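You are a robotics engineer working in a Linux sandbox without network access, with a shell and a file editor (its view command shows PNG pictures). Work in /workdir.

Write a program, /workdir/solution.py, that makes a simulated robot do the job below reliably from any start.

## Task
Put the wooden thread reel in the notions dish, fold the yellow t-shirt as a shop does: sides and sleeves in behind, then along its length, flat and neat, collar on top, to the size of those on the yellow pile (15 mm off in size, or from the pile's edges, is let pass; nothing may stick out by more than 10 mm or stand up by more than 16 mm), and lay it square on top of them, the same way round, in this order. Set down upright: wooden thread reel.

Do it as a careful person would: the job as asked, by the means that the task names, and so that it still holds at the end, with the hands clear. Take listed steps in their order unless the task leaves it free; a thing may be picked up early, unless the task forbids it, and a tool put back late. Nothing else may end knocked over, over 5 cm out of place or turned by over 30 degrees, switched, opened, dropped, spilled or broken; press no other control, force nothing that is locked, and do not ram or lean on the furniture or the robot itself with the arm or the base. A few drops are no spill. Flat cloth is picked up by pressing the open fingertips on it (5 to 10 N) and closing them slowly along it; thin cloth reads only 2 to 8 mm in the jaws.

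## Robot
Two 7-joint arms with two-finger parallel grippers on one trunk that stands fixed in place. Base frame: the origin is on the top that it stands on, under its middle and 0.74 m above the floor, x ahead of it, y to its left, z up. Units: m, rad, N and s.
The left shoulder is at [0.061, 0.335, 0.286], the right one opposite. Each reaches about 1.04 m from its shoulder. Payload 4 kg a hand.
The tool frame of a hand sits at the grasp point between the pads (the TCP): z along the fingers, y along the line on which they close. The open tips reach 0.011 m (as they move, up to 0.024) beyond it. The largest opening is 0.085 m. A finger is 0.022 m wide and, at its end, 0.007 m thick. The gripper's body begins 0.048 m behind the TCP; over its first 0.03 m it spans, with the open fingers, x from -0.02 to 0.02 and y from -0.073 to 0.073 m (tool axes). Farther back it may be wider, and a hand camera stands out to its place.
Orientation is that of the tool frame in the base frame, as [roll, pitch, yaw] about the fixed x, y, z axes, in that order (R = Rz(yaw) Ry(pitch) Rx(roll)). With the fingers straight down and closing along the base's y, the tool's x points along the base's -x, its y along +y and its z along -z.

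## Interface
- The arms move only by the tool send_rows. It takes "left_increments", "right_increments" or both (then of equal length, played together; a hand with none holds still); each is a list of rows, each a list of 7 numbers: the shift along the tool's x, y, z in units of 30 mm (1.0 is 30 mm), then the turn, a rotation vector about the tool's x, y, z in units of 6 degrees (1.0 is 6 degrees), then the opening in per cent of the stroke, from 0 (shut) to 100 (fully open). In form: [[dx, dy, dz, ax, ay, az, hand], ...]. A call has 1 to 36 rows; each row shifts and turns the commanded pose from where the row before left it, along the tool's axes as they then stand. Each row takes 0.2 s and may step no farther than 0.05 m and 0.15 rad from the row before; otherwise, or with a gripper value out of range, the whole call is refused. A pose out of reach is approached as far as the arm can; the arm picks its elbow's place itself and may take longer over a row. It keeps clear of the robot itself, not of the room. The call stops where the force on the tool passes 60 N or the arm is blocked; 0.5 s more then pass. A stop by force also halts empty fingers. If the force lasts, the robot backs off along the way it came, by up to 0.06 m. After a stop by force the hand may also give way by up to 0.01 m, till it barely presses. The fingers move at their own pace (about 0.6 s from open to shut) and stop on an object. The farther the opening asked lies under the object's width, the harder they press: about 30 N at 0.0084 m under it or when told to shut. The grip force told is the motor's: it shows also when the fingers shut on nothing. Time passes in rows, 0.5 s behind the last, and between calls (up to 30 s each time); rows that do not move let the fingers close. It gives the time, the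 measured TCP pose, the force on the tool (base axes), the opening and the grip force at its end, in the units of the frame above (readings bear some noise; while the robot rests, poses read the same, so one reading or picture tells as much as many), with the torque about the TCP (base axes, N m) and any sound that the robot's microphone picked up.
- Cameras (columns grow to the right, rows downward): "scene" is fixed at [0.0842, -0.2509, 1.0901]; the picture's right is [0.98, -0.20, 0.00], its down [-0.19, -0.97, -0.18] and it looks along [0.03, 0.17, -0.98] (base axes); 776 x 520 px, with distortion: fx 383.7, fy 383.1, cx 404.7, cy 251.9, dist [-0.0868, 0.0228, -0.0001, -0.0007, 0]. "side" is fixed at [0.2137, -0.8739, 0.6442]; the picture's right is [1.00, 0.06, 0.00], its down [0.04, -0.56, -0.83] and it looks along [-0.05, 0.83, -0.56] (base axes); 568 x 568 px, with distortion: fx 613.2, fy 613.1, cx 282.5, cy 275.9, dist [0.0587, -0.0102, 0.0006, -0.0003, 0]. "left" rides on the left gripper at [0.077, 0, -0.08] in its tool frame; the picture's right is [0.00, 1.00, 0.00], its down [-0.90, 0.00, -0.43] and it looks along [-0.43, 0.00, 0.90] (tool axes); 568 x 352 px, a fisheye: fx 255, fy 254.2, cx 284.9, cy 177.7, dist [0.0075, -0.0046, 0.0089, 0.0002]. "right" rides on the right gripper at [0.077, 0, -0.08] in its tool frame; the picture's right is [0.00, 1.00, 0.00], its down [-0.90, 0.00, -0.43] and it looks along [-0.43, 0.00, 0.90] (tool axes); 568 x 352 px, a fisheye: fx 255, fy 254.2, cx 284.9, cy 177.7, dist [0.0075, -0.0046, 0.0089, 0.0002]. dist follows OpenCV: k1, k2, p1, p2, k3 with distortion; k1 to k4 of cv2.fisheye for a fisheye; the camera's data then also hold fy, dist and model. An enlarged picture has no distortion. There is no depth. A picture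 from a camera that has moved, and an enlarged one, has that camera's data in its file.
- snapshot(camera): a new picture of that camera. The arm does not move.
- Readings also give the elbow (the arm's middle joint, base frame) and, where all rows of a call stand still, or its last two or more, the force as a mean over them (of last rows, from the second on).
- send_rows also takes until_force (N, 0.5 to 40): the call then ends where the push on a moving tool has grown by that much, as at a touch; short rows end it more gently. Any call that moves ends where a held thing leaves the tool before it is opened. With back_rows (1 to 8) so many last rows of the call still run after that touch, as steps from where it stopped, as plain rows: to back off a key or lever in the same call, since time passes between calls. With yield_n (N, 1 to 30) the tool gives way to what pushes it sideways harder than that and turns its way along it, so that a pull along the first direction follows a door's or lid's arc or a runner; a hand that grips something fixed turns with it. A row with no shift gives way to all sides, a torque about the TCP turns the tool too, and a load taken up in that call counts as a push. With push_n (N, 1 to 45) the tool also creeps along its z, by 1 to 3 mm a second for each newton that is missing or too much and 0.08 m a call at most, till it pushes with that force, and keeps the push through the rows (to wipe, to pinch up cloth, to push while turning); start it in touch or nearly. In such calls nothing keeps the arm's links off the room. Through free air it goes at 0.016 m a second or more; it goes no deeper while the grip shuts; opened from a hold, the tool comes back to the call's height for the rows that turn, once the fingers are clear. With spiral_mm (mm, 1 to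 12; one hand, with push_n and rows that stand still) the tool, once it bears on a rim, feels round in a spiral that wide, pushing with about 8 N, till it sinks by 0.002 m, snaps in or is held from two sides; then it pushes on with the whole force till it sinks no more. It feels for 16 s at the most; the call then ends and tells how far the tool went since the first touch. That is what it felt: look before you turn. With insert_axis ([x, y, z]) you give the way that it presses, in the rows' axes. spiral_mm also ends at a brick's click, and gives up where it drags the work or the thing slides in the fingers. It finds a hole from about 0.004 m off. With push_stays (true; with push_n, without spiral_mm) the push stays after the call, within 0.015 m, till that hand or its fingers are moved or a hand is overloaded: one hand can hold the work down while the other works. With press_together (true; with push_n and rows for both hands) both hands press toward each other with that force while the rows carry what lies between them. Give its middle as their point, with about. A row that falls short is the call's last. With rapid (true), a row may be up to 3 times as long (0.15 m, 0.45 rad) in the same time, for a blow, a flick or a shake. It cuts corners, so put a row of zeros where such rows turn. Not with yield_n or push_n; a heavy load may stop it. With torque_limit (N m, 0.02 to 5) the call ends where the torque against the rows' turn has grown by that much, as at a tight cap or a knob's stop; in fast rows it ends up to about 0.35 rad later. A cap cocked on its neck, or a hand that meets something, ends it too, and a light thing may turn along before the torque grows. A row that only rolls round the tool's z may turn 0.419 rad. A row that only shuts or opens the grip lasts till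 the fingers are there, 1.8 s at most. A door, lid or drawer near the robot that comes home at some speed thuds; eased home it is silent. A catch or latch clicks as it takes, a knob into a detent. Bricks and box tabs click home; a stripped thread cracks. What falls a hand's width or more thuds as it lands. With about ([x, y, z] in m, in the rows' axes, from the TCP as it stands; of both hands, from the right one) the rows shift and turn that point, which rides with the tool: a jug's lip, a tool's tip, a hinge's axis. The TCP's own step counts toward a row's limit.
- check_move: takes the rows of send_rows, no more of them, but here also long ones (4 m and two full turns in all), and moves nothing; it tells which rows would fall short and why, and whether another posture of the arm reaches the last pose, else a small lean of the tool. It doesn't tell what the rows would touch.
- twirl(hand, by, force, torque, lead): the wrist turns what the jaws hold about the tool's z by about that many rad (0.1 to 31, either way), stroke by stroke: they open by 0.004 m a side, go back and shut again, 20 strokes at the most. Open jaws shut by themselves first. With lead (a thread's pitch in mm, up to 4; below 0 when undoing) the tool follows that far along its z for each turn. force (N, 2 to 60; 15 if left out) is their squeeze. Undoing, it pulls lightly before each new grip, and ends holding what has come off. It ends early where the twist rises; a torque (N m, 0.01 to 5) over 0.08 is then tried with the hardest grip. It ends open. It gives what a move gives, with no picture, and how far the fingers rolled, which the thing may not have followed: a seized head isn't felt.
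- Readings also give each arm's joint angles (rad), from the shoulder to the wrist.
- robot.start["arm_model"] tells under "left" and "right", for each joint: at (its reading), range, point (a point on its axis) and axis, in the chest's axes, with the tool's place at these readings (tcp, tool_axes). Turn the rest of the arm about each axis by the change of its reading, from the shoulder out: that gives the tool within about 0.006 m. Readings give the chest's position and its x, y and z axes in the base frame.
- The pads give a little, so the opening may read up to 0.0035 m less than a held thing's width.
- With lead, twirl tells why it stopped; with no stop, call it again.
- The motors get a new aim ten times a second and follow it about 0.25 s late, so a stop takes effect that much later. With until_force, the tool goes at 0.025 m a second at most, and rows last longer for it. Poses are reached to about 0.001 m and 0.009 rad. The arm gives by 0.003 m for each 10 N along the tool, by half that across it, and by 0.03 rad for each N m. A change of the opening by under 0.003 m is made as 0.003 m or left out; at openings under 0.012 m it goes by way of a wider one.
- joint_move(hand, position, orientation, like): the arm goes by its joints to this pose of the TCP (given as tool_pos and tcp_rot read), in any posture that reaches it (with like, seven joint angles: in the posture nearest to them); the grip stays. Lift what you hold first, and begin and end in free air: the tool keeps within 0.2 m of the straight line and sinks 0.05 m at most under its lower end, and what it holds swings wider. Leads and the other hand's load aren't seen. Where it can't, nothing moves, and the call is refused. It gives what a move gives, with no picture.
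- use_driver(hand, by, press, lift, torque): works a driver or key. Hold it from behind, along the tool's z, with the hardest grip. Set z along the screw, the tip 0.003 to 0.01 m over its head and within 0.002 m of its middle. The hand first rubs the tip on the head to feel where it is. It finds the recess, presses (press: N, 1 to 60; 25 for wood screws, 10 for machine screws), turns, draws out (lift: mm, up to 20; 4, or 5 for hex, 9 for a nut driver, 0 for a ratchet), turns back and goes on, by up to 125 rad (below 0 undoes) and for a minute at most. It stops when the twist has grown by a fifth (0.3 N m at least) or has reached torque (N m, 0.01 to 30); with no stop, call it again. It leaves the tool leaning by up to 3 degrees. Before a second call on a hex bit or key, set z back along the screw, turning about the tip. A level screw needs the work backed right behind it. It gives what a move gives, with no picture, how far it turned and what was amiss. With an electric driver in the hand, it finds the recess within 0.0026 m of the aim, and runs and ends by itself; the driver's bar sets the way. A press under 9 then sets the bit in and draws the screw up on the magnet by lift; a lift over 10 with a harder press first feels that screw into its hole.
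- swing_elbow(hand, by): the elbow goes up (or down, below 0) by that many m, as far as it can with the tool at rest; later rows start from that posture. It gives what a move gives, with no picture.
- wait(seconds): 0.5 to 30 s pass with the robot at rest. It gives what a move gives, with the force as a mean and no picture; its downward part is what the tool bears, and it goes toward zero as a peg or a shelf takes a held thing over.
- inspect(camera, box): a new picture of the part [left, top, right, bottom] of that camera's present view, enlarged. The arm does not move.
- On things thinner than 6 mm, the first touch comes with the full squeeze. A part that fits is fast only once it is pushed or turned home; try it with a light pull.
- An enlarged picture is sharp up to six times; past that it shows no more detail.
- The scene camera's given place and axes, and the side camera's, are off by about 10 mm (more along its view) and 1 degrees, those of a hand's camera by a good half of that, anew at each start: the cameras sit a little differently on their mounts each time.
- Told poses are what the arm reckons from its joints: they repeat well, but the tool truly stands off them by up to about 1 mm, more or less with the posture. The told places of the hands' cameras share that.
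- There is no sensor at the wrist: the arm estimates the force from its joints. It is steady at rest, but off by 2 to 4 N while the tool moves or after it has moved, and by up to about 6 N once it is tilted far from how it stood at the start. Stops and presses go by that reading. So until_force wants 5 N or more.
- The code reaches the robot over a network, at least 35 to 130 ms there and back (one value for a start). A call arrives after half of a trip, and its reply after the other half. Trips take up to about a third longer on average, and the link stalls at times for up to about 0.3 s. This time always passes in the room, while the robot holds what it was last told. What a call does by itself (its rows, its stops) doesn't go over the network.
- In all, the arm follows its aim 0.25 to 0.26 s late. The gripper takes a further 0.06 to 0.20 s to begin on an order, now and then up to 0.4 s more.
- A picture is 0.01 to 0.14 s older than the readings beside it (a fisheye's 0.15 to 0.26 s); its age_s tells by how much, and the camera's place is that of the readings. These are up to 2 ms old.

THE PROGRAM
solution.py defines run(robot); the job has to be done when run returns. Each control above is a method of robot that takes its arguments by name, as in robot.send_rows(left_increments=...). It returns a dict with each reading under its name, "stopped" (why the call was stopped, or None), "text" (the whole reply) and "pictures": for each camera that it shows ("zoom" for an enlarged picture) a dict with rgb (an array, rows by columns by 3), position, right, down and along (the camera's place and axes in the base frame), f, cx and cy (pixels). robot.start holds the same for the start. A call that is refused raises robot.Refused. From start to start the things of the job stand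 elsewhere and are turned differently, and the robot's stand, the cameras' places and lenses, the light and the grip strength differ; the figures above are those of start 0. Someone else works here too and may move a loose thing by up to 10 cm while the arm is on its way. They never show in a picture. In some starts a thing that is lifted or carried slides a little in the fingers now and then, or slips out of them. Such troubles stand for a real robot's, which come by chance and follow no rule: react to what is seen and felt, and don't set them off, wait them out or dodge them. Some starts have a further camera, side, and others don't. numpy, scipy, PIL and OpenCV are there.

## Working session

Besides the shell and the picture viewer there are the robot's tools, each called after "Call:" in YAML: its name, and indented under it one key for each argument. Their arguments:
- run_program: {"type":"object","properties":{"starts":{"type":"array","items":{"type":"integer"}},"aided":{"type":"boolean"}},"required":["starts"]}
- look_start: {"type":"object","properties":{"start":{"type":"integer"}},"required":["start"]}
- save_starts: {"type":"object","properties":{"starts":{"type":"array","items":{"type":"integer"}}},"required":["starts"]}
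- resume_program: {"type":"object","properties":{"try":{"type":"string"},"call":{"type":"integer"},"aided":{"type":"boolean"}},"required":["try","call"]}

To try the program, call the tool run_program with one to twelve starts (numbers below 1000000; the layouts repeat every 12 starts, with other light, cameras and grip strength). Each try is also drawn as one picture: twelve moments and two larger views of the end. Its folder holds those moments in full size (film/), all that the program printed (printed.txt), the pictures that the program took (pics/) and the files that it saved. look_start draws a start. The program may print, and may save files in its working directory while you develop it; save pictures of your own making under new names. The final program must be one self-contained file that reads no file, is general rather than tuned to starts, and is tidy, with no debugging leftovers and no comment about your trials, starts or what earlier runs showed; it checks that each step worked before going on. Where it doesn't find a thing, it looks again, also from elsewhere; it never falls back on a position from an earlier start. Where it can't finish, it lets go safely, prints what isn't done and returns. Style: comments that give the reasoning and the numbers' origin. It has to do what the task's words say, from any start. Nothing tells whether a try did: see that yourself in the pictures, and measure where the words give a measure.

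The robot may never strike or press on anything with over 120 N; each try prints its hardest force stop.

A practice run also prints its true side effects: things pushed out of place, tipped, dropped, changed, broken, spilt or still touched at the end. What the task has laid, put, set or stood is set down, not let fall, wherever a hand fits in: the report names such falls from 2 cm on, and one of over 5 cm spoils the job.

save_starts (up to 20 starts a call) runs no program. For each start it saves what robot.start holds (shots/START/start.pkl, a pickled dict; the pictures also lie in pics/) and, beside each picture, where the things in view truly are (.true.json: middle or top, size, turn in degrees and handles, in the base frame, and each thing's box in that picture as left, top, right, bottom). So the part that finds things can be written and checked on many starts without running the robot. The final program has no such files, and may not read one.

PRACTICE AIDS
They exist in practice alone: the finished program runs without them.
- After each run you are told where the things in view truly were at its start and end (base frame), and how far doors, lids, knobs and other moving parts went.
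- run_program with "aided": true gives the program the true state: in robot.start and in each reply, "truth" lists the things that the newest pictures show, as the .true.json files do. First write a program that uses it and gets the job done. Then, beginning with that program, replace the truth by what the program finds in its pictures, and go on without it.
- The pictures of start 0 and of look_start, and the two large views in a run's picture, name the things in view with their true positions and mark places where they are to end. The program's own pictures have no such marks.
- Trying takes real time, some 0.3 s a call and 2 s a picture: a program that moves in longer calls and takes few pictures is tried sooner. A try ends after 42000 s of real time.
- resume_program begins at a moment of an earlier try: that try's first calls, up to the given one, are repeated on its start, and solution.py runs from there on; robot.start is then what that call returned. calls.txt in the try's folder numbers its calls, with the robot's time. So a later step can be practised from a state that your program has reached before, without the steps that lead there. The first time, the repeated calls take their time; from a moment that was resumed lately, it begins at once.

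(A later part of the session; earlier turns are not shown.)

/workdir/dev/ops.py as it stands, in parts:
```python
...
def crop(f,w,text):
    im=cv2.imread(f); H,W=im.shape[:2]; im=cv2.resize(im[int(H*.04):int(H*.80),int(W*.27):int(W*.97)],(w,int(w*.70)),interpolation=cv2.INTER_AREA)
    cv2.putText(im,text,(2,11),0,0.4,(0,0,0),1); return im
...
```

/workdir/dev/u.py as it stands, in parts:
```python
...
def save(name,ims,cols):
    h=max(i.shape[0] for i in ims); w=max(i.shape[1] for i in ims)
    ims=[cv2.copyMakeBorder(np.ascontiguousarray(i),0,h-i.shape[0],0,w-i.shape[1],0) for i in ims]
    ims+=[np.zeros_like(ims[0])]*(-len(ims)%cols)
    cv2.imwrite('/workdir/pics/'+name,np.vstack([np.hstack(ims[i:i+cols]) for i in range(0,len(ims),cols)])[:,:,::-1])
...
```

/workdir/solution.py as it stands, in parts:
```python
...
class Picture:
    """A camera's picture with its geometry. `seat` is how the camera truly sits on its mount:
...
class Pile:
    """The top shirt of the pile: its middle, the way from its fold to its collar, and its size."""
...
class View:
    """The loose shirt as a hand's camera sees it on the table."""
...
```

View /workdir/runs/055_start94/film.png

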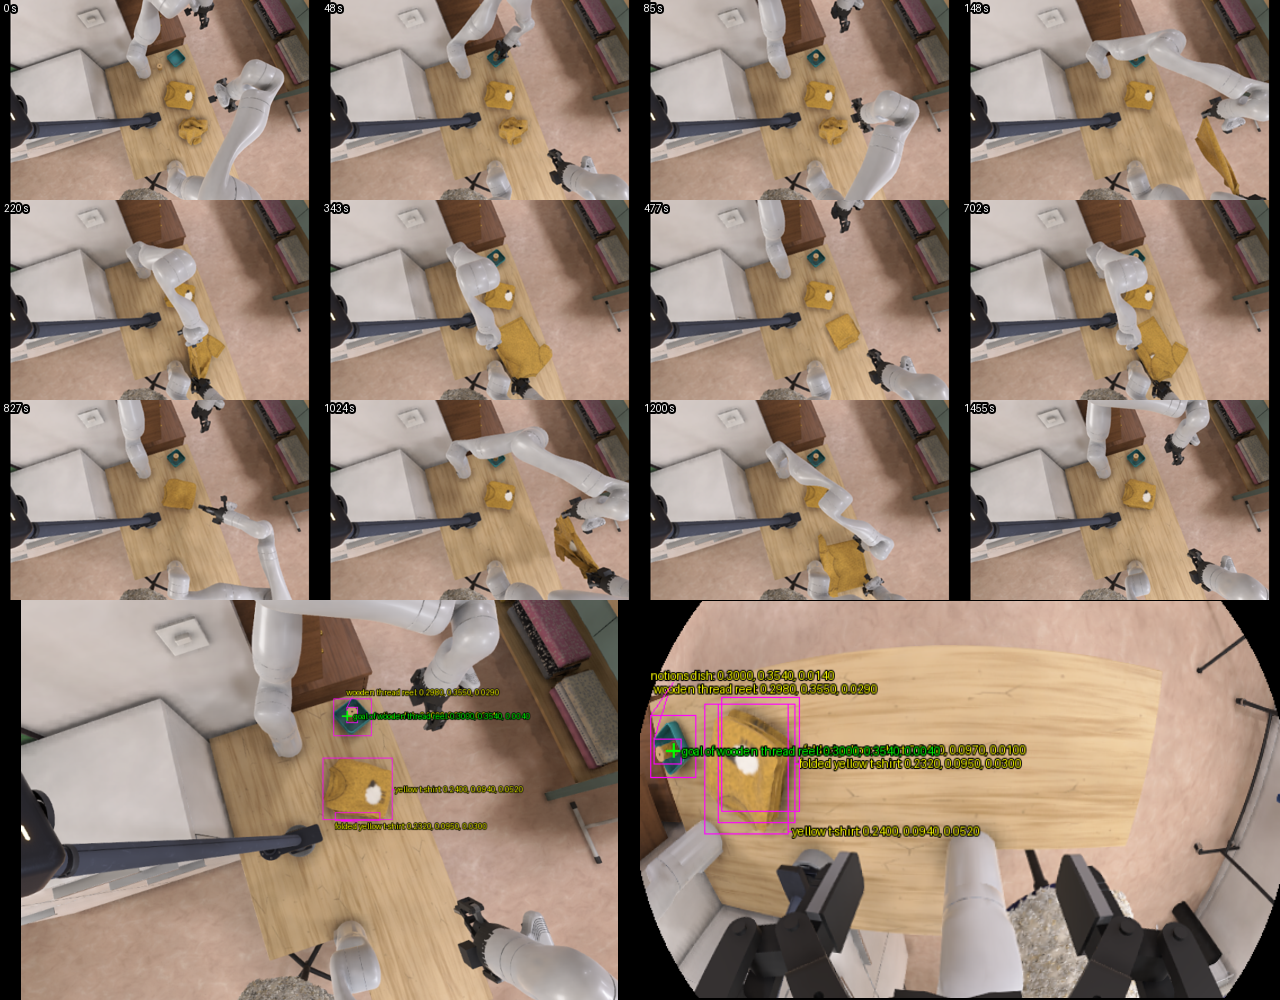

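View /workdir/runs/055_start86/film.png

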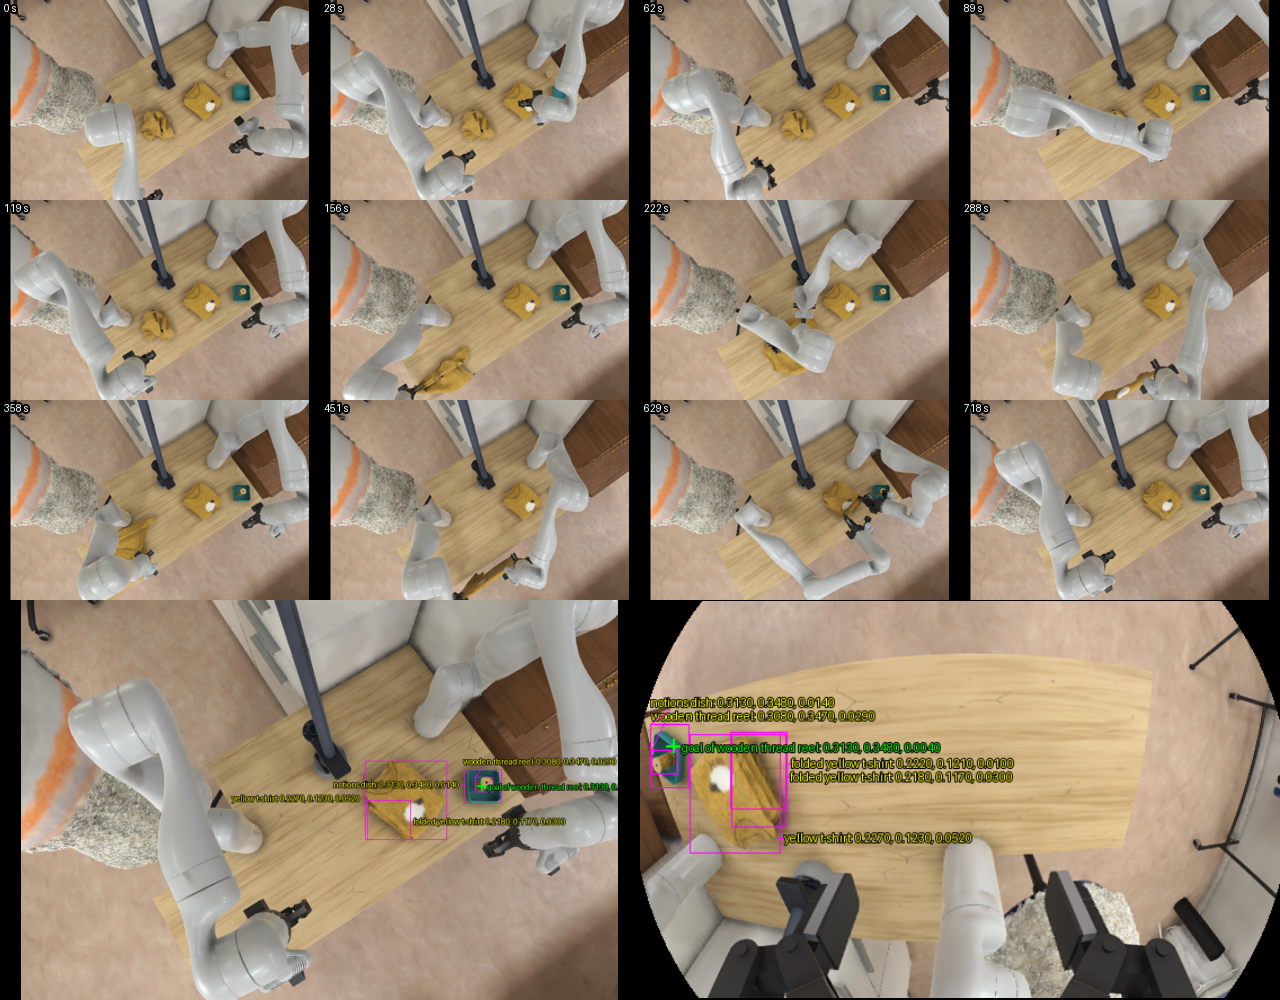

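```bash
cd /workdir && ls runs/055_start94/film && python3 - <<'E'
from PIL import Image
import glob
fs=sorted(glob.glob('runs/055_start94/film/*'))
ims=[Image.open(fs[i]).convert('RGB') for i in (6,7,8,11)]
w,h=ims[0].size
print(w,h,[fs[i] for i in (6,7,8,11)])
out=Image.new('RGB',(1400,1200))
for k,im in enumerate(ims):
    c=im.crop((int(w*.42),int(h*.3),int(w*.82),int(h*.85))).resize((700,600),Image.LANCZOS)
    out.paste(c,((k%2)*700,(k//2)*600))
out.save('dev/s94_second_lay.png')
E
```

```text
00_0s.png
01_48s.png
02_85s.png
03_148s.png
04_220s.png
05_343s.png
06_477s.png
07_702s.png
08_827s.png
09_1024s.png
10_1200s.png
11_1455s.png
640 400 ['runs/055_start94/film/06_477s.png', 'runs/055_start94/film/07_702s.png', 'runs/055_start94/film/08_827s.png', 'runs/055_start94/film/11_1455s.png']
```

View /workdir/dev/s94_second_lay.png

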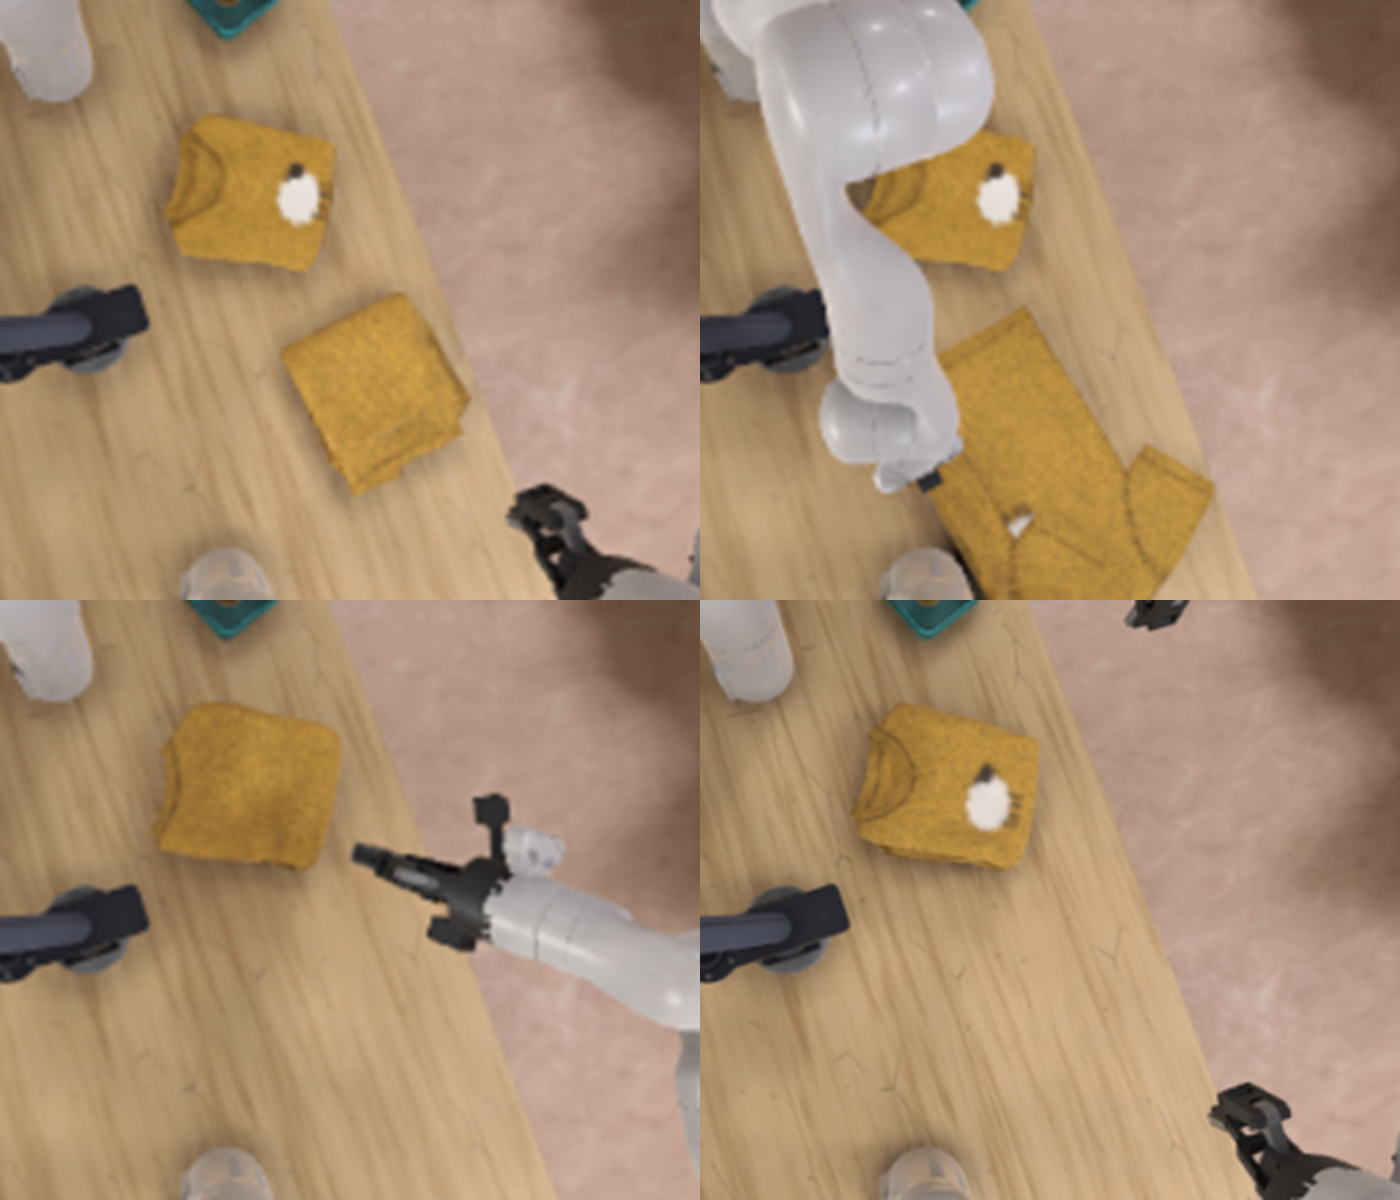

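```bash
cd /workdir && grep -nE "^def |^class |^    def " solution.py && grep -nE "print_|face|front|motif|white" solution.py | head -80
```

```text
29:class GiveUp(Exception):
33:class Mishap(Exception):
37:def report(trouble):
41:def unit(v):
46:def ray(angle):
50:def bearing(v):
54:def left_of(v):
58:def wrap(angle, period=2 * np.pi):
62:def at(xy, z):
75:def tip_reach(gap):
82:class Aim:
88:    def __init__(self, pos=None, heading=None, gap=None, lean=None):
91:    def after(self, old):
95:    def toward(self, new, f):
100:class Hand:
103:    def __init__(self, name):
111:    def fold(self, pos, along):
125:    def strain(self, pos, leans):
133:    def rotation(self, aim):
141:    def level_grip(self, pos, heading):
155:    def posture(self, aim):
160:    def heading_for(self, pos, closing):
167:class Arms:
168:    def __init__(self, robot):
175:    def measured(self, hand):
180:    def gap(self, hand):
183:    def force(self, hand):
186:    def jump(self, hand, aim):
200:    def settle(self, hand):
205:    def in_reach(self, call):
210:    def go(self, *legs, checked=False, **options):
261:    def must(self, *legs, **options):
271:class Picture:
275:    def __init__(self, data, seat=(0, 0, 0, 0, 0, 0)):
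284:    def project(self, points):
300:    def rays(self, pixels):
308:    def on_level(self, pixels, z):
313:class Plan:
316:    def __init__(self, picture, low, high, z, res):
322:    def warp(self, image):
325:    def points(self, mask):
328:    def pixel(self, xy):
332:    def sample(self, layer, xy):
336:def yellowness(rgb):
342:def cloth_level(plan):
355:def filled(mask):
360:def largest(mask):
365:def blobs(mask, least, most):
370:def disc(radius):
374:def blurred(image, sigma):
378:def relief(pictures, low, high, levels, res):
399:def find_seat(shots):
450:def outside_by(polygon, points):
461:class Lie:
465:    def __init__(self, values):
472:    def spread(self, own):
476:    def own(self, points):
479:    def depth(self, points):
482:    def mirrored(self, points):
485:    def place(self, own):
489:    def pointer(self, own, way):
494:    def layers(self, points):
498:    def outside(self, points):
502:def rough_lies(points, normal, offset):
528:def fit_lie(view):
557:class Pile:
563:    def __init__(self, middle, to_collar):
567:    def place(self, own):
570:    def own(self, points):
573:    def rim(self, margin=0.0):
577:    def box(self, margin):
581:def garments(picture):
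590:def spot_pile(picture):
607:def measure_pile(pictures, rough):
634:def find_dish(picture):
646:def find_reel(picture, floor=0.0):
656:    def yellow(points):
671:def thread_shape(picture, middle, axis):
683:def find_fallen_reel(picture):
686:    def fit(patch, axis, z):
705:class Eyes:
708:    def __init__(self, robot, arms):
712:    def take(self, hand):
718:    def aim(self, target, heading, distance=0.33, slant=0.25):
725:    def tour(self, hand, aims):
732:    def circle(self, hand, pile):
739:    def calibrate(self, hand, pictures):
749:class ReelStower:
758:    def __init__(self, arms, eyes):
763:    def search(self, first):
783:    def outward(self, point):
786:    def hold(self, point, z, heading, slant):
790:    def stance(self, point, slants, swerves=SWERVES):
804:    def hover(self, grip, distance, gap):
807:    def grasp(self, grip, width, room):
816:    def holds(self):
819:    def check_held(self):
823:    def lower(self, aim):
828:    def let_go(self):
833:    def take_up(self, reel, dish):
848:    def set_down(self, dish, slant):
865:    def stand_up(self, reel, axis, dish):
888:    def run(self):
941:class View:
944:    def __init__(self, picture, pile, z=0.005, res=0.002, below=0.26):
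964:    def overlap(self, outside):
971:    def miss(self, points):
975:    def edge(self, point, out, width=0.006):
982:    def tip(self, way, near=None):
990:    def pointing(self, end):
994:class Outline:
997:    def __init__(self, view, up, turn=True):
1011:    def own(self, points):
1014:    def side(self, sign, height):
1017:    def width(self, height):
1020:    def check(self, lengths, widths):
1028:class Stack:
1031:    def __init__(self, pictures, pile):
1054:    def peaks(self, level):
1063:    def neat(self, bare):
1074:class Tailor:
1077:    def __init__(self, arms, eyes, pile):
1085:    def holds(self, hand):
1089:    def carry(self, *legs, **options):
1094:    def grip(self, hand, point, out, heading=None):
1100:    def pinch(self, aims, inward, gap=JAW, floor=0.0, firm=FIRM):
1125:    def tighten(self, hands):
1134:    def release(self, ways, sweep, opening=0.026):
1141:    def look(self, z=0.005, res=0.002):
1150:    def clear_of_pile(self, low_x, high_x):
1157:    def outermost(self, view):
1169:    def hem_corner(self, view, lie):
1179:    def pinch_tips(self, tips):
1183:    def trail(self, start=-0.05, end=TABLE_END):
1193:    def let_go(self, hand):
1198:    def lay_from_tip(self, tip):
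1208:    def lay_from_hem(self, tip):
1219:    def lay_across(self):
1236:    def lay_by_hem(self, view, lie):
1259:    def side_hold(self, view, lie):
1272:    def hang_and_lay(self, span):
1288:    def lay_by_side(self, view, lie, hold):
1302:    def far_side(self, view, lie):
1310:    def lay_by_crease(self, view, lie, side):
1323:    def fold_far_side(self, view, lie, side):
1346:    def fold_length(self):
1385:    def press_creases(self):
1401:    def lay_on_pile(self):
1441:    def pat(self, spots):
1451:    def near_side_folded(self, lie, slack):
1456:    def spread_anew(self, view, lie):
1471:    def make_strip(self):
1497:    def find_shirt(self):
1511:    def survey(self):
1515:    def flatten(self, bare):
1528:    def take_off(self):
1541:    def put_down(self):
1565:class Job:
1566:    def __init__(self, robot):
1571:    def get_ready(self):
1582:    def find_pile(self, calibrate=False):
1601:    def do_shirt(self):
1621:    def run(self):
1638:def run(robot):
162:        last joint's stop (which lies where the camera faces the arm's own base)."""
530:    so that is the long side of the outline which faces the robot, taken with and without its sag."""
560:    PRINT = np.array([0.002, -0.0604])      # where the white print sits on it, across and up
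582:    """The pixels that show yellow cloth, with its print, and those of the print's white alone."""
586:    white = (tint < 0.35 * level) & (picture.rgb.min(2) > 0.6 * np.median(picture.rgb[yellow][:, 0])) if yellow.any() else yellow
587:    return yellow, white
591:    """The pile, roughly: a white print with a yellow rectangle of the right size about it."""
592:    yellow, white = garments(picture)
594:    yellow, white = (plan.warp(m.astype(np.uint8) * 255) > 127 for m in (yellow, white))
595:    cloth = cv2.morphologyEx((yellow | white).astype(np.float32), cv2.MORPH_CLOSE, disc(3))     # the print's rim is neither
597:    for blob in blobs(white, 0.001 / plan.res ** 2, 0.004 / plan.res ** 2):
612:        yellow, white = garments(picture)
615:        white = largest((plan.warp(white.astype(np.uint8) * 255) > 127) & near)
616:        if white.sum() < 800:
618:        prints.append(plan.points(white).mean(0))
868:        and laid down turned on the table's front strip."""
917:FRONT = 0.415           # the table's front edge; the right half of the table is free up to there
951:        # The white print on the chest belongs to the shirt, also where it lies at an edge.
952:        white = (plan.warp(tint) < 0.3 * level) & (plan.rgb.min(2) > 110) & (plan.x < FRONT)
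953:        white &= cv2.morphologyEx(mask.astype(np.uint8), cv2.MORPH_CLOSE, disc(int(0.045 / res))) > 0
954:        white = largest(white)
955:        self.print_area = white.sum() * res ** 2
956:        if self.print_area > 2e-4:
957:            mask |= cv2.morphologyEx((mask | white).astype(np.uint8), cv2.MORPH_CLOSE, disc(int(0.008 / res))) > 0
1021:        """It has to lie face down and along the table, at the size that it should have by now."""
1024:                and self.view.print_area < 2e-4 and self.up[1] > 0.9):
1044:        white = own[largest(np.all([white for _, white in masks], 0) & (np.abs(own) < half).all(-1))]
1045:        self.print = white.mean(0) if len(white) * res ** 2 > 5e-4 else None
1066:        face up, the right way round, and with its collar neither drawn back nor hanging over."""
1102:        each newton, so an order 1.5 mm under the surface presses with 5 to 10 N. A hand that gets
1273:        """Hang the shirt in front of the table by its side, hem in the left hand, and draw it over
1274:        the edge toward the robot. The edge smooths it, and the face that looked outward ends on top."""
1324:        """Take the far sleeve and the hem's corner, draw the shirt to the front of the table,
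1356:        # The cameras face away from each other, so the hands fit side by side.
1483:                if far and self.near_side_folded(lie, 0.011 + 0.001 * holds) and view.print_area < 2e-4:
```

```bash
cd /workdir && awk 'NR==1 || ($0 ~ /./)' runs/055_start94/calls.txt | cut -c1-110 | grep -nE "snapshot|inspect" | sed -n 1,200p; ls runs/055_start94/pics | wc -l
```

```text
4:4 15.6 s snapshot
7:7 20.6 s snapshot
10:10 24.4 s snapshot
13:13 28.3 s snapshot
16:16 32.6 s snapshot
20:20 36.2 s snapshot
27:27 45.8 s snapshot
32:32 53.7 s snapshot
36:36 60.0 s snapshot
39:39 64.2 s snapshot
42:42 68.6 s snapshot
45:45 72.5 s snapshot
48:48 76.7 s snapshot
51:51 80.3 s snapshot
55:55 89.2 s snapshot
64:64 109.1 s snapshot
75:75 131.4 s snapshot
86:86 162.2 s snapshot
95:95 182.0 s snapshot
104:104 201.5 s snapshot
116:116 229.9 s snapshot
125:125 249.2 s snapshot
137:137 278.1 s snapshot
146:146 301.8 s snapshot
158:158 328.2 s snapshot
168:168 350.4 s snapshot
182:182 381.8 s snapshot
194:194 407.6 s snapshot
202:202 428.0 s snapshot
210:210 445.3 s snapshot
216:216 457.9 s snapshot
227:227 481.6 s snapshot
230:230 486.0 s snapshot
233:233 489.7 s snapshot
237:237 498.3 s snapshot
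258:258 544.7 s snapshot
261:261 548.3 s snapshot
264:264 551.9 s snapshot
276:276 584.5 s snapshot
285:285 605.5 s snapshot
294:294 628.7 s snapshot
305:305 656.5 s snapshot
315:315 683.2 s snapshot
327:327 710.5 s snapshot
335:335 731.3 s snapshot
343:343 747.8 s snapshot
349:349 760.3 s snapshot
360:360 785.0 s snapshot
363:363 788.8 s snapshot
366:366 792.4 s snapshot
371:371 804.0 s snapshot
392:392 850.3 s snapshot
395:395 854.0 s snapshot
398:398 857.6 s snapshot
405:405 869.9 s snapshot
408:408 873.5 s snapshot
411:411 877.1 s snapshot
417:417 887.8 s snapshot
420:420 891.4 s snapshot
423:423 895.1 s snapshot
435:435 925.9 s snapshot
444:444 948.6 s snapshot
452:452 968.6 s snapshot
460:460 987.0 s snapshot
468:468 1008.0 s snapshot
480:480 1038.8 s snapshot
489:489 1058.0 s snapshot
502:502 1088.2 s snapshot
511:511 1111.7 s snapshot
522:522 1139.0 s snapshot
532:532 1160.8 s snapshot
547:547 1192.9 s snapshot
561:561 1222.0 s snapshot
571:571 1246.6 s snapshot
581:581 1270.9 s snapshot
594:594 1299.9 s snapshot
602:602 1320.4 s snapshot
610:610 1338.4 s snapshot
617:617 1353.9 s snapshot
628:628 1377.7 s snapshot
631:631 1381.3 s snapshot
634:634 1384.9 s snapshot
638:638 1393.6 s snapshot
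659:659 1437.6 s snapshot
662:662 1441.2 s snapshot
665:665 1444.8 s snapshot
669:669 1453.4 s snapshot
182
```

```bash
cd /workdir && sed -n 938,972p solution.py; sed -n 1018,1027p solution.py; sed -n 1139,1150p solution.py; sed -n 1449,1496p solution.py; ls runs/055_start94/pics | grep png | sed -n 36,56p; cat dev/t16.py | head -40
```

```text
FIRM_HEM, FIRM_FOLD = 0.0022, 0.0038    # what they read at least with all layers of the hem, and of the fold


class View:
    """The loose shirt as a hand's camera sees it on the table."""

    def __init__(self, picture, pile, z=0.005, res=0.002, below=0.26):
        self.plan = plan = Plan(picture, (-0.10, -0.70), (0.52, below), z, res)
        tint = yellowness(picture.rgb)
        level = cloth_level(plan)
        mask = (tint > level).astype(np.uint8)
        cv2.fillConvexPoly(mask, cv2.convexHull(np.round(picture.project(pile.box(0.012))).astype(np.int32)), 0)
        mask = largest(cv2.morphologyEx((plan.warp(mask * 255) > 127).astype(np.uint8), cv2.MORPH_OPEN, disc(1)))
        # The white print on the chest belongs to the shirt, also where it lies at an edge.
        white = (plan.warp(tint) < 0.3 * level) & (plan.rgb.min(2) > 110) & (plan.x < FRONT)
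        white &= cv2.morphologyEx(mask.astype(np.uint8), cv2.MORPH_CLOSE, disc(int(0.045 / res))) > 0
        white = largest(white)
        self.print_area = white.sum() * res ** 2
        if self.print_area > 2e-4:
            mask |= cv2.morphologyEx((mask | white).astype(np.uint8), cv2.MORPH_CLOSE, disc(int(0.008 / res))) > 0
        self.mask = filled(mask)
        self.cloth = plan.points(self.mask)
        rim = self.mask & (cv2.erode(self.mask.astype(np.uint8), disc(1)) == 0)
        self.outline = plan.points(rim & (plan.x < FRONT))[::3]
        self.area = self.mask.sum() * res ** 2

    def overlap(self, outside):
        """How well a shape matches the cloth on the table (common area over joint area)."""
        points = np.column_stack([self.plan.x[::3, ::3].ravel(), self.plan.y[::3, ::3].ravel()])
        on_table = points[:, 0] < FRONT
        shape, seen = (outside(points) < 0) & on_table, self.mask[::3, ::3].ravel() & on_table
        return (shape & seen).sum() / max((shape | seen).sum(), 1)

    def miss(self, points):
        """How far these points lie from the cloth's outline, at the most."""
        return float((self.side(1, height) - self.side(-1, height)) @ self.across)

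    def check(self, lengths, widths):
        """It has to lie face down and along the table, at the size that it should have by now."""
        found = [self.width(h) for h in np.linspace(self.bottom + 0.045, self.top - 0.025, 10)]
        if not (lengths[0] < self.top - self.bottom < lengths[1] and widths[0] < min(found) and max(found) < widths[1]
                and self.view.print_area < 2e-4 and self.up[1] > 0.9):
            raise Mishap("a fold has not come out to size")


                       {h: Aim(h.aim.pos + at(w * sweep, 0.06)) for h, w in ways.items()})

    def look(self, z=0.005, res=0.002):
        """Both hands go clear, and the right one looks down on the working place."""
        self.arms.go({h: Aim(at(h.aim.pos, max(0.12, h.aim.pos[2]))) for h in (self.left, self.right)},
                     {self.left: LEFT_WAITS, self.right: RIGHT_LOOKS})
        self.arms.settle(self.left)
        self.arms.settle(self.right)
        view = View(self.eyes.take(self.right), self.pile, z, res)
        return view

    def clear_of_pile(self, low_x, high_x):
    # ---- the way from a heap to a strip

    def near_side_folded(self, lie, slack):
        """The far shoulder often keeps a small pleat, for which the fit puts the middle 5 mm nearer."""
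        crease = lie.depth(lie.spread([(0, -0.03), (0, -0.39)]))
        return lie.match > 0.935 and np.abs(crease - (CREASE_TOP - 0.003, CREASE_HEM + 0.005)).max() < slack

    def spread_anew(self, view, lie):
        """Lay the shirt by a corner of the hem in the left hand and the opposite sleeve in the right."""
        right = self.right
        if lie and lie.up[0] < -0.85 and view.miss(lie.spread([(0.137, -0.39), (-0.137, -0.39)])) < 0.025:
            return self.lay_by_hem(view, lie)
        corner = lie and self.hem_corner(view, lie)
        if np.linalg.norm(view.cloth - view.cloth.mean(0), axis=1).max() < 0.165:      # a heap: draw it out first
            self.pinch_tips({right: self.outermost(view)})
            self.trail(end=LETTING_GO)
            self.let_go(right)
        elif corner or len(self.held) == 2:     # what hung lowest between two hands is mostly a corner of the hem
            self.lay_from_hem(corner or self.outermost(view))
        else:
            self.lay_from_tip(self.outermost(view))

    def make_strip(self):
        """Work on the shirt until both sides are folded in behind. Each round begins with a look,
        and takes the shortest way on from how the shirt lies."""
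        holds = 0       # rounds in a row that held the shirt by a side; too many show a hidden fold
        while self.rounds < ROUNDS:
            self.rounds += 1
            view = self.find_shirt()
            lie = fit_lie(view) if view.area > 0.048 else None      # folded in half, the shirt covers 0.06 m2
            lie = lie if lie and lie.match > 0.815 else None
            far, hold = (self.far_side(view, lie), self.side_hold(view, lie)) if lie and holds < 6 else (0, None)
            holds = holds + 1 if far or hold is not None else 0
            try:
                if far and self.near_side_folded(lie, 0.011 + 0.001 * holds) and view.print_area < 2e-4:
                    return self.fold_far_side(view, lie, far)
                if far:
                    self.lay_by_crease(view, lie, far)
                elif hold is not None:
                    self.lay_by_side(view, lie, hold)
                else:
                    self.spread_anew(view, lie)
            except Mishap as mishap:
                report(mishap)
                holds += 2
                self.put_down()
        raise GiveUp("the shirt could not be folded")

269_right.png
272_right.png
275_right.png
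279_right.png
302_right.png
305_right.png
308_right.png
321_right.png
331_right.png
340_left.png
352_right.png
363_right.png
376_right.png
384_right.png
393_right.png
399_right.png
411_right.png
414_right.png
417_right.png
422_right.png
444_right.png
# dry run of solution.py on the recorded pictures of a run (in order)
import sys,glob,importlib.util,numpy as np,time
sys.path.insert(0,'/workdir/dev'); from dry import Fake; from cam import load
import json,cv2
spec=importlib.util.spec_from_file_location('sol','/workdir/solution.py'); m=importlib.util.module_from_spec(spec); spec.loader.exec_module(m)
fs=sorted(f for f in glob.glob(f'/workdir/runs/{sys.argv[1]}/pics/*.png') if 'zoom' not in f and not f.split('/')[-1].startswith('000'))
class F(Fake):
    def check_move(s,**k): return {'text':'every row is in reach'}
    def send_rows(s,**k):
        r=Fake.send_rows(s,**k)
        for h in ('left','right'):
            r[h+'_grasp_force']=20
            if h=='left' and s.n<9 and abs(r[h+'_finger_gap']-0.030)<0.001: r[h+'_finger_gap']=0.035
        r['stopped']=None; return r
    def snapshot(s,camera):
        while s.skip and s.skip[0]==s.n: s.skip.pop(0); s.n+=3
        f=fs[s.n]; s.n+=1
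        assert camera in f,(camera,f)
        d=json.load(open(f[:-4]+'.json')); d['rgb']=cv2.imread(f)[:,:,::-1].copy()
        for k in ('position','right','down','along'): d[k]=np.array(d[k])
        print(f.split('/')[-1][:-4],end=' ',flush=True); return {**s.r,'pictures':{camera:d}}
r=F(pic=fs[0][:-4]); r.n=0; r.skip=[int(a) for a in sys.argv[2:]]; t=time.time(); m.run(r); print('\nused',r.n,'of',len(fs),r.r['clock'],time.time()-t)
```

```bash
cd /workdir && cat > dev/t40.py <<'E'
import sys,glob,importlib.util,numpy as np,json,cv2
spec=importlib.util.spec_from_file_location('sol','/workdir/solution.py'); m=importlib.util.module_from_spec(spec); spec.loader.exec_module(m)
def load(f):
    d=json.load(open(f[:-4]+'.json')); d['rgb']=cv2.imread(f)[:,:,::-1].copy()
    for k in ('position','right','down','along'): d[k]=np.array(d[k])
    return d
pile=m.Pile(np.array([0.232,0.095]),np.array([-1.0,0.0]))
tiles=[]
for n in ('321','331','352','363','376','384'):
    f=glob.glob(f'/workdir/runs/055_start94/pics/{n}_right.png')[0]
    p=m.Picture(load(f)); v=m.View(p,pile)
    print(n,'print_area',v.print_area,'area',v.area)
    t=cv2.resize(p.rgb[:,:,::-1],None,fx=1.1,fy=1.1); cv2.putText(t,n,(5,20),0,.7,(0,0,255),2); tiles.append(t)
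cv2.imwrite('/workdir/dev/s94_looks.png',np.vstack([np.hstack(tiles[i:i+2]) for i in (0,2,4)]))
E
python3 dev/t40.py
```

```text
321 print_area 0.0 area 0.034124
331 print_area 0.0 area 0.038135999999999996
352 print_area 0.00034399999999999996 area 0.06386
363 print_area 0.0 area 0.09167199999999999
376 print_area 0.00017199999999999998 area 0.086924
384 print_area 0.000164 area 0.060972
```

View /workdir/dev/s94_looks.png

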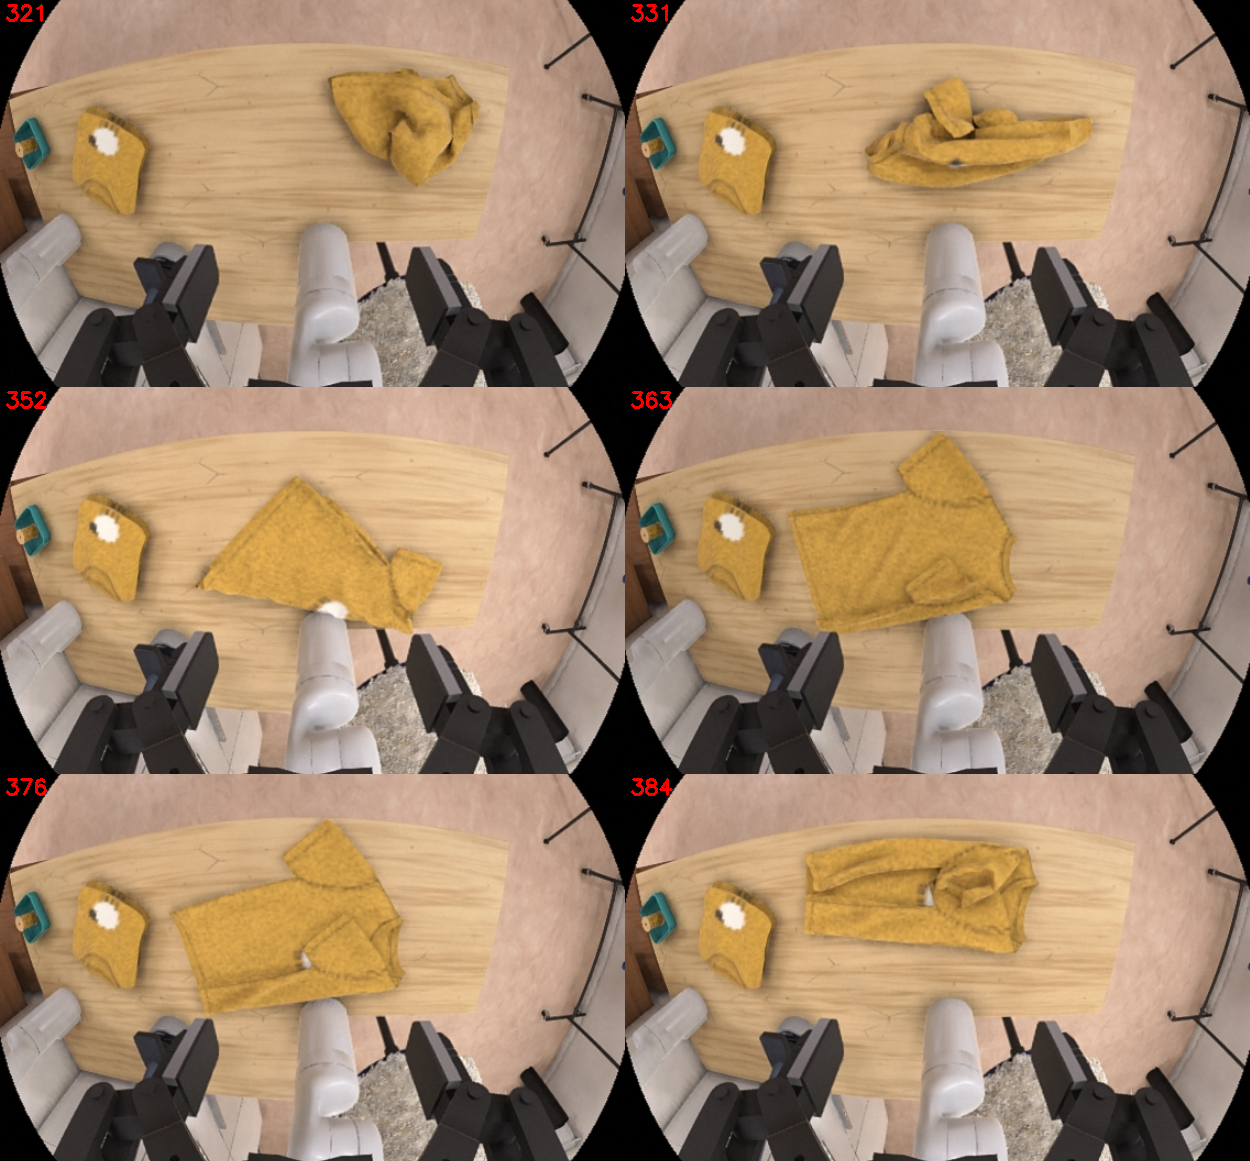

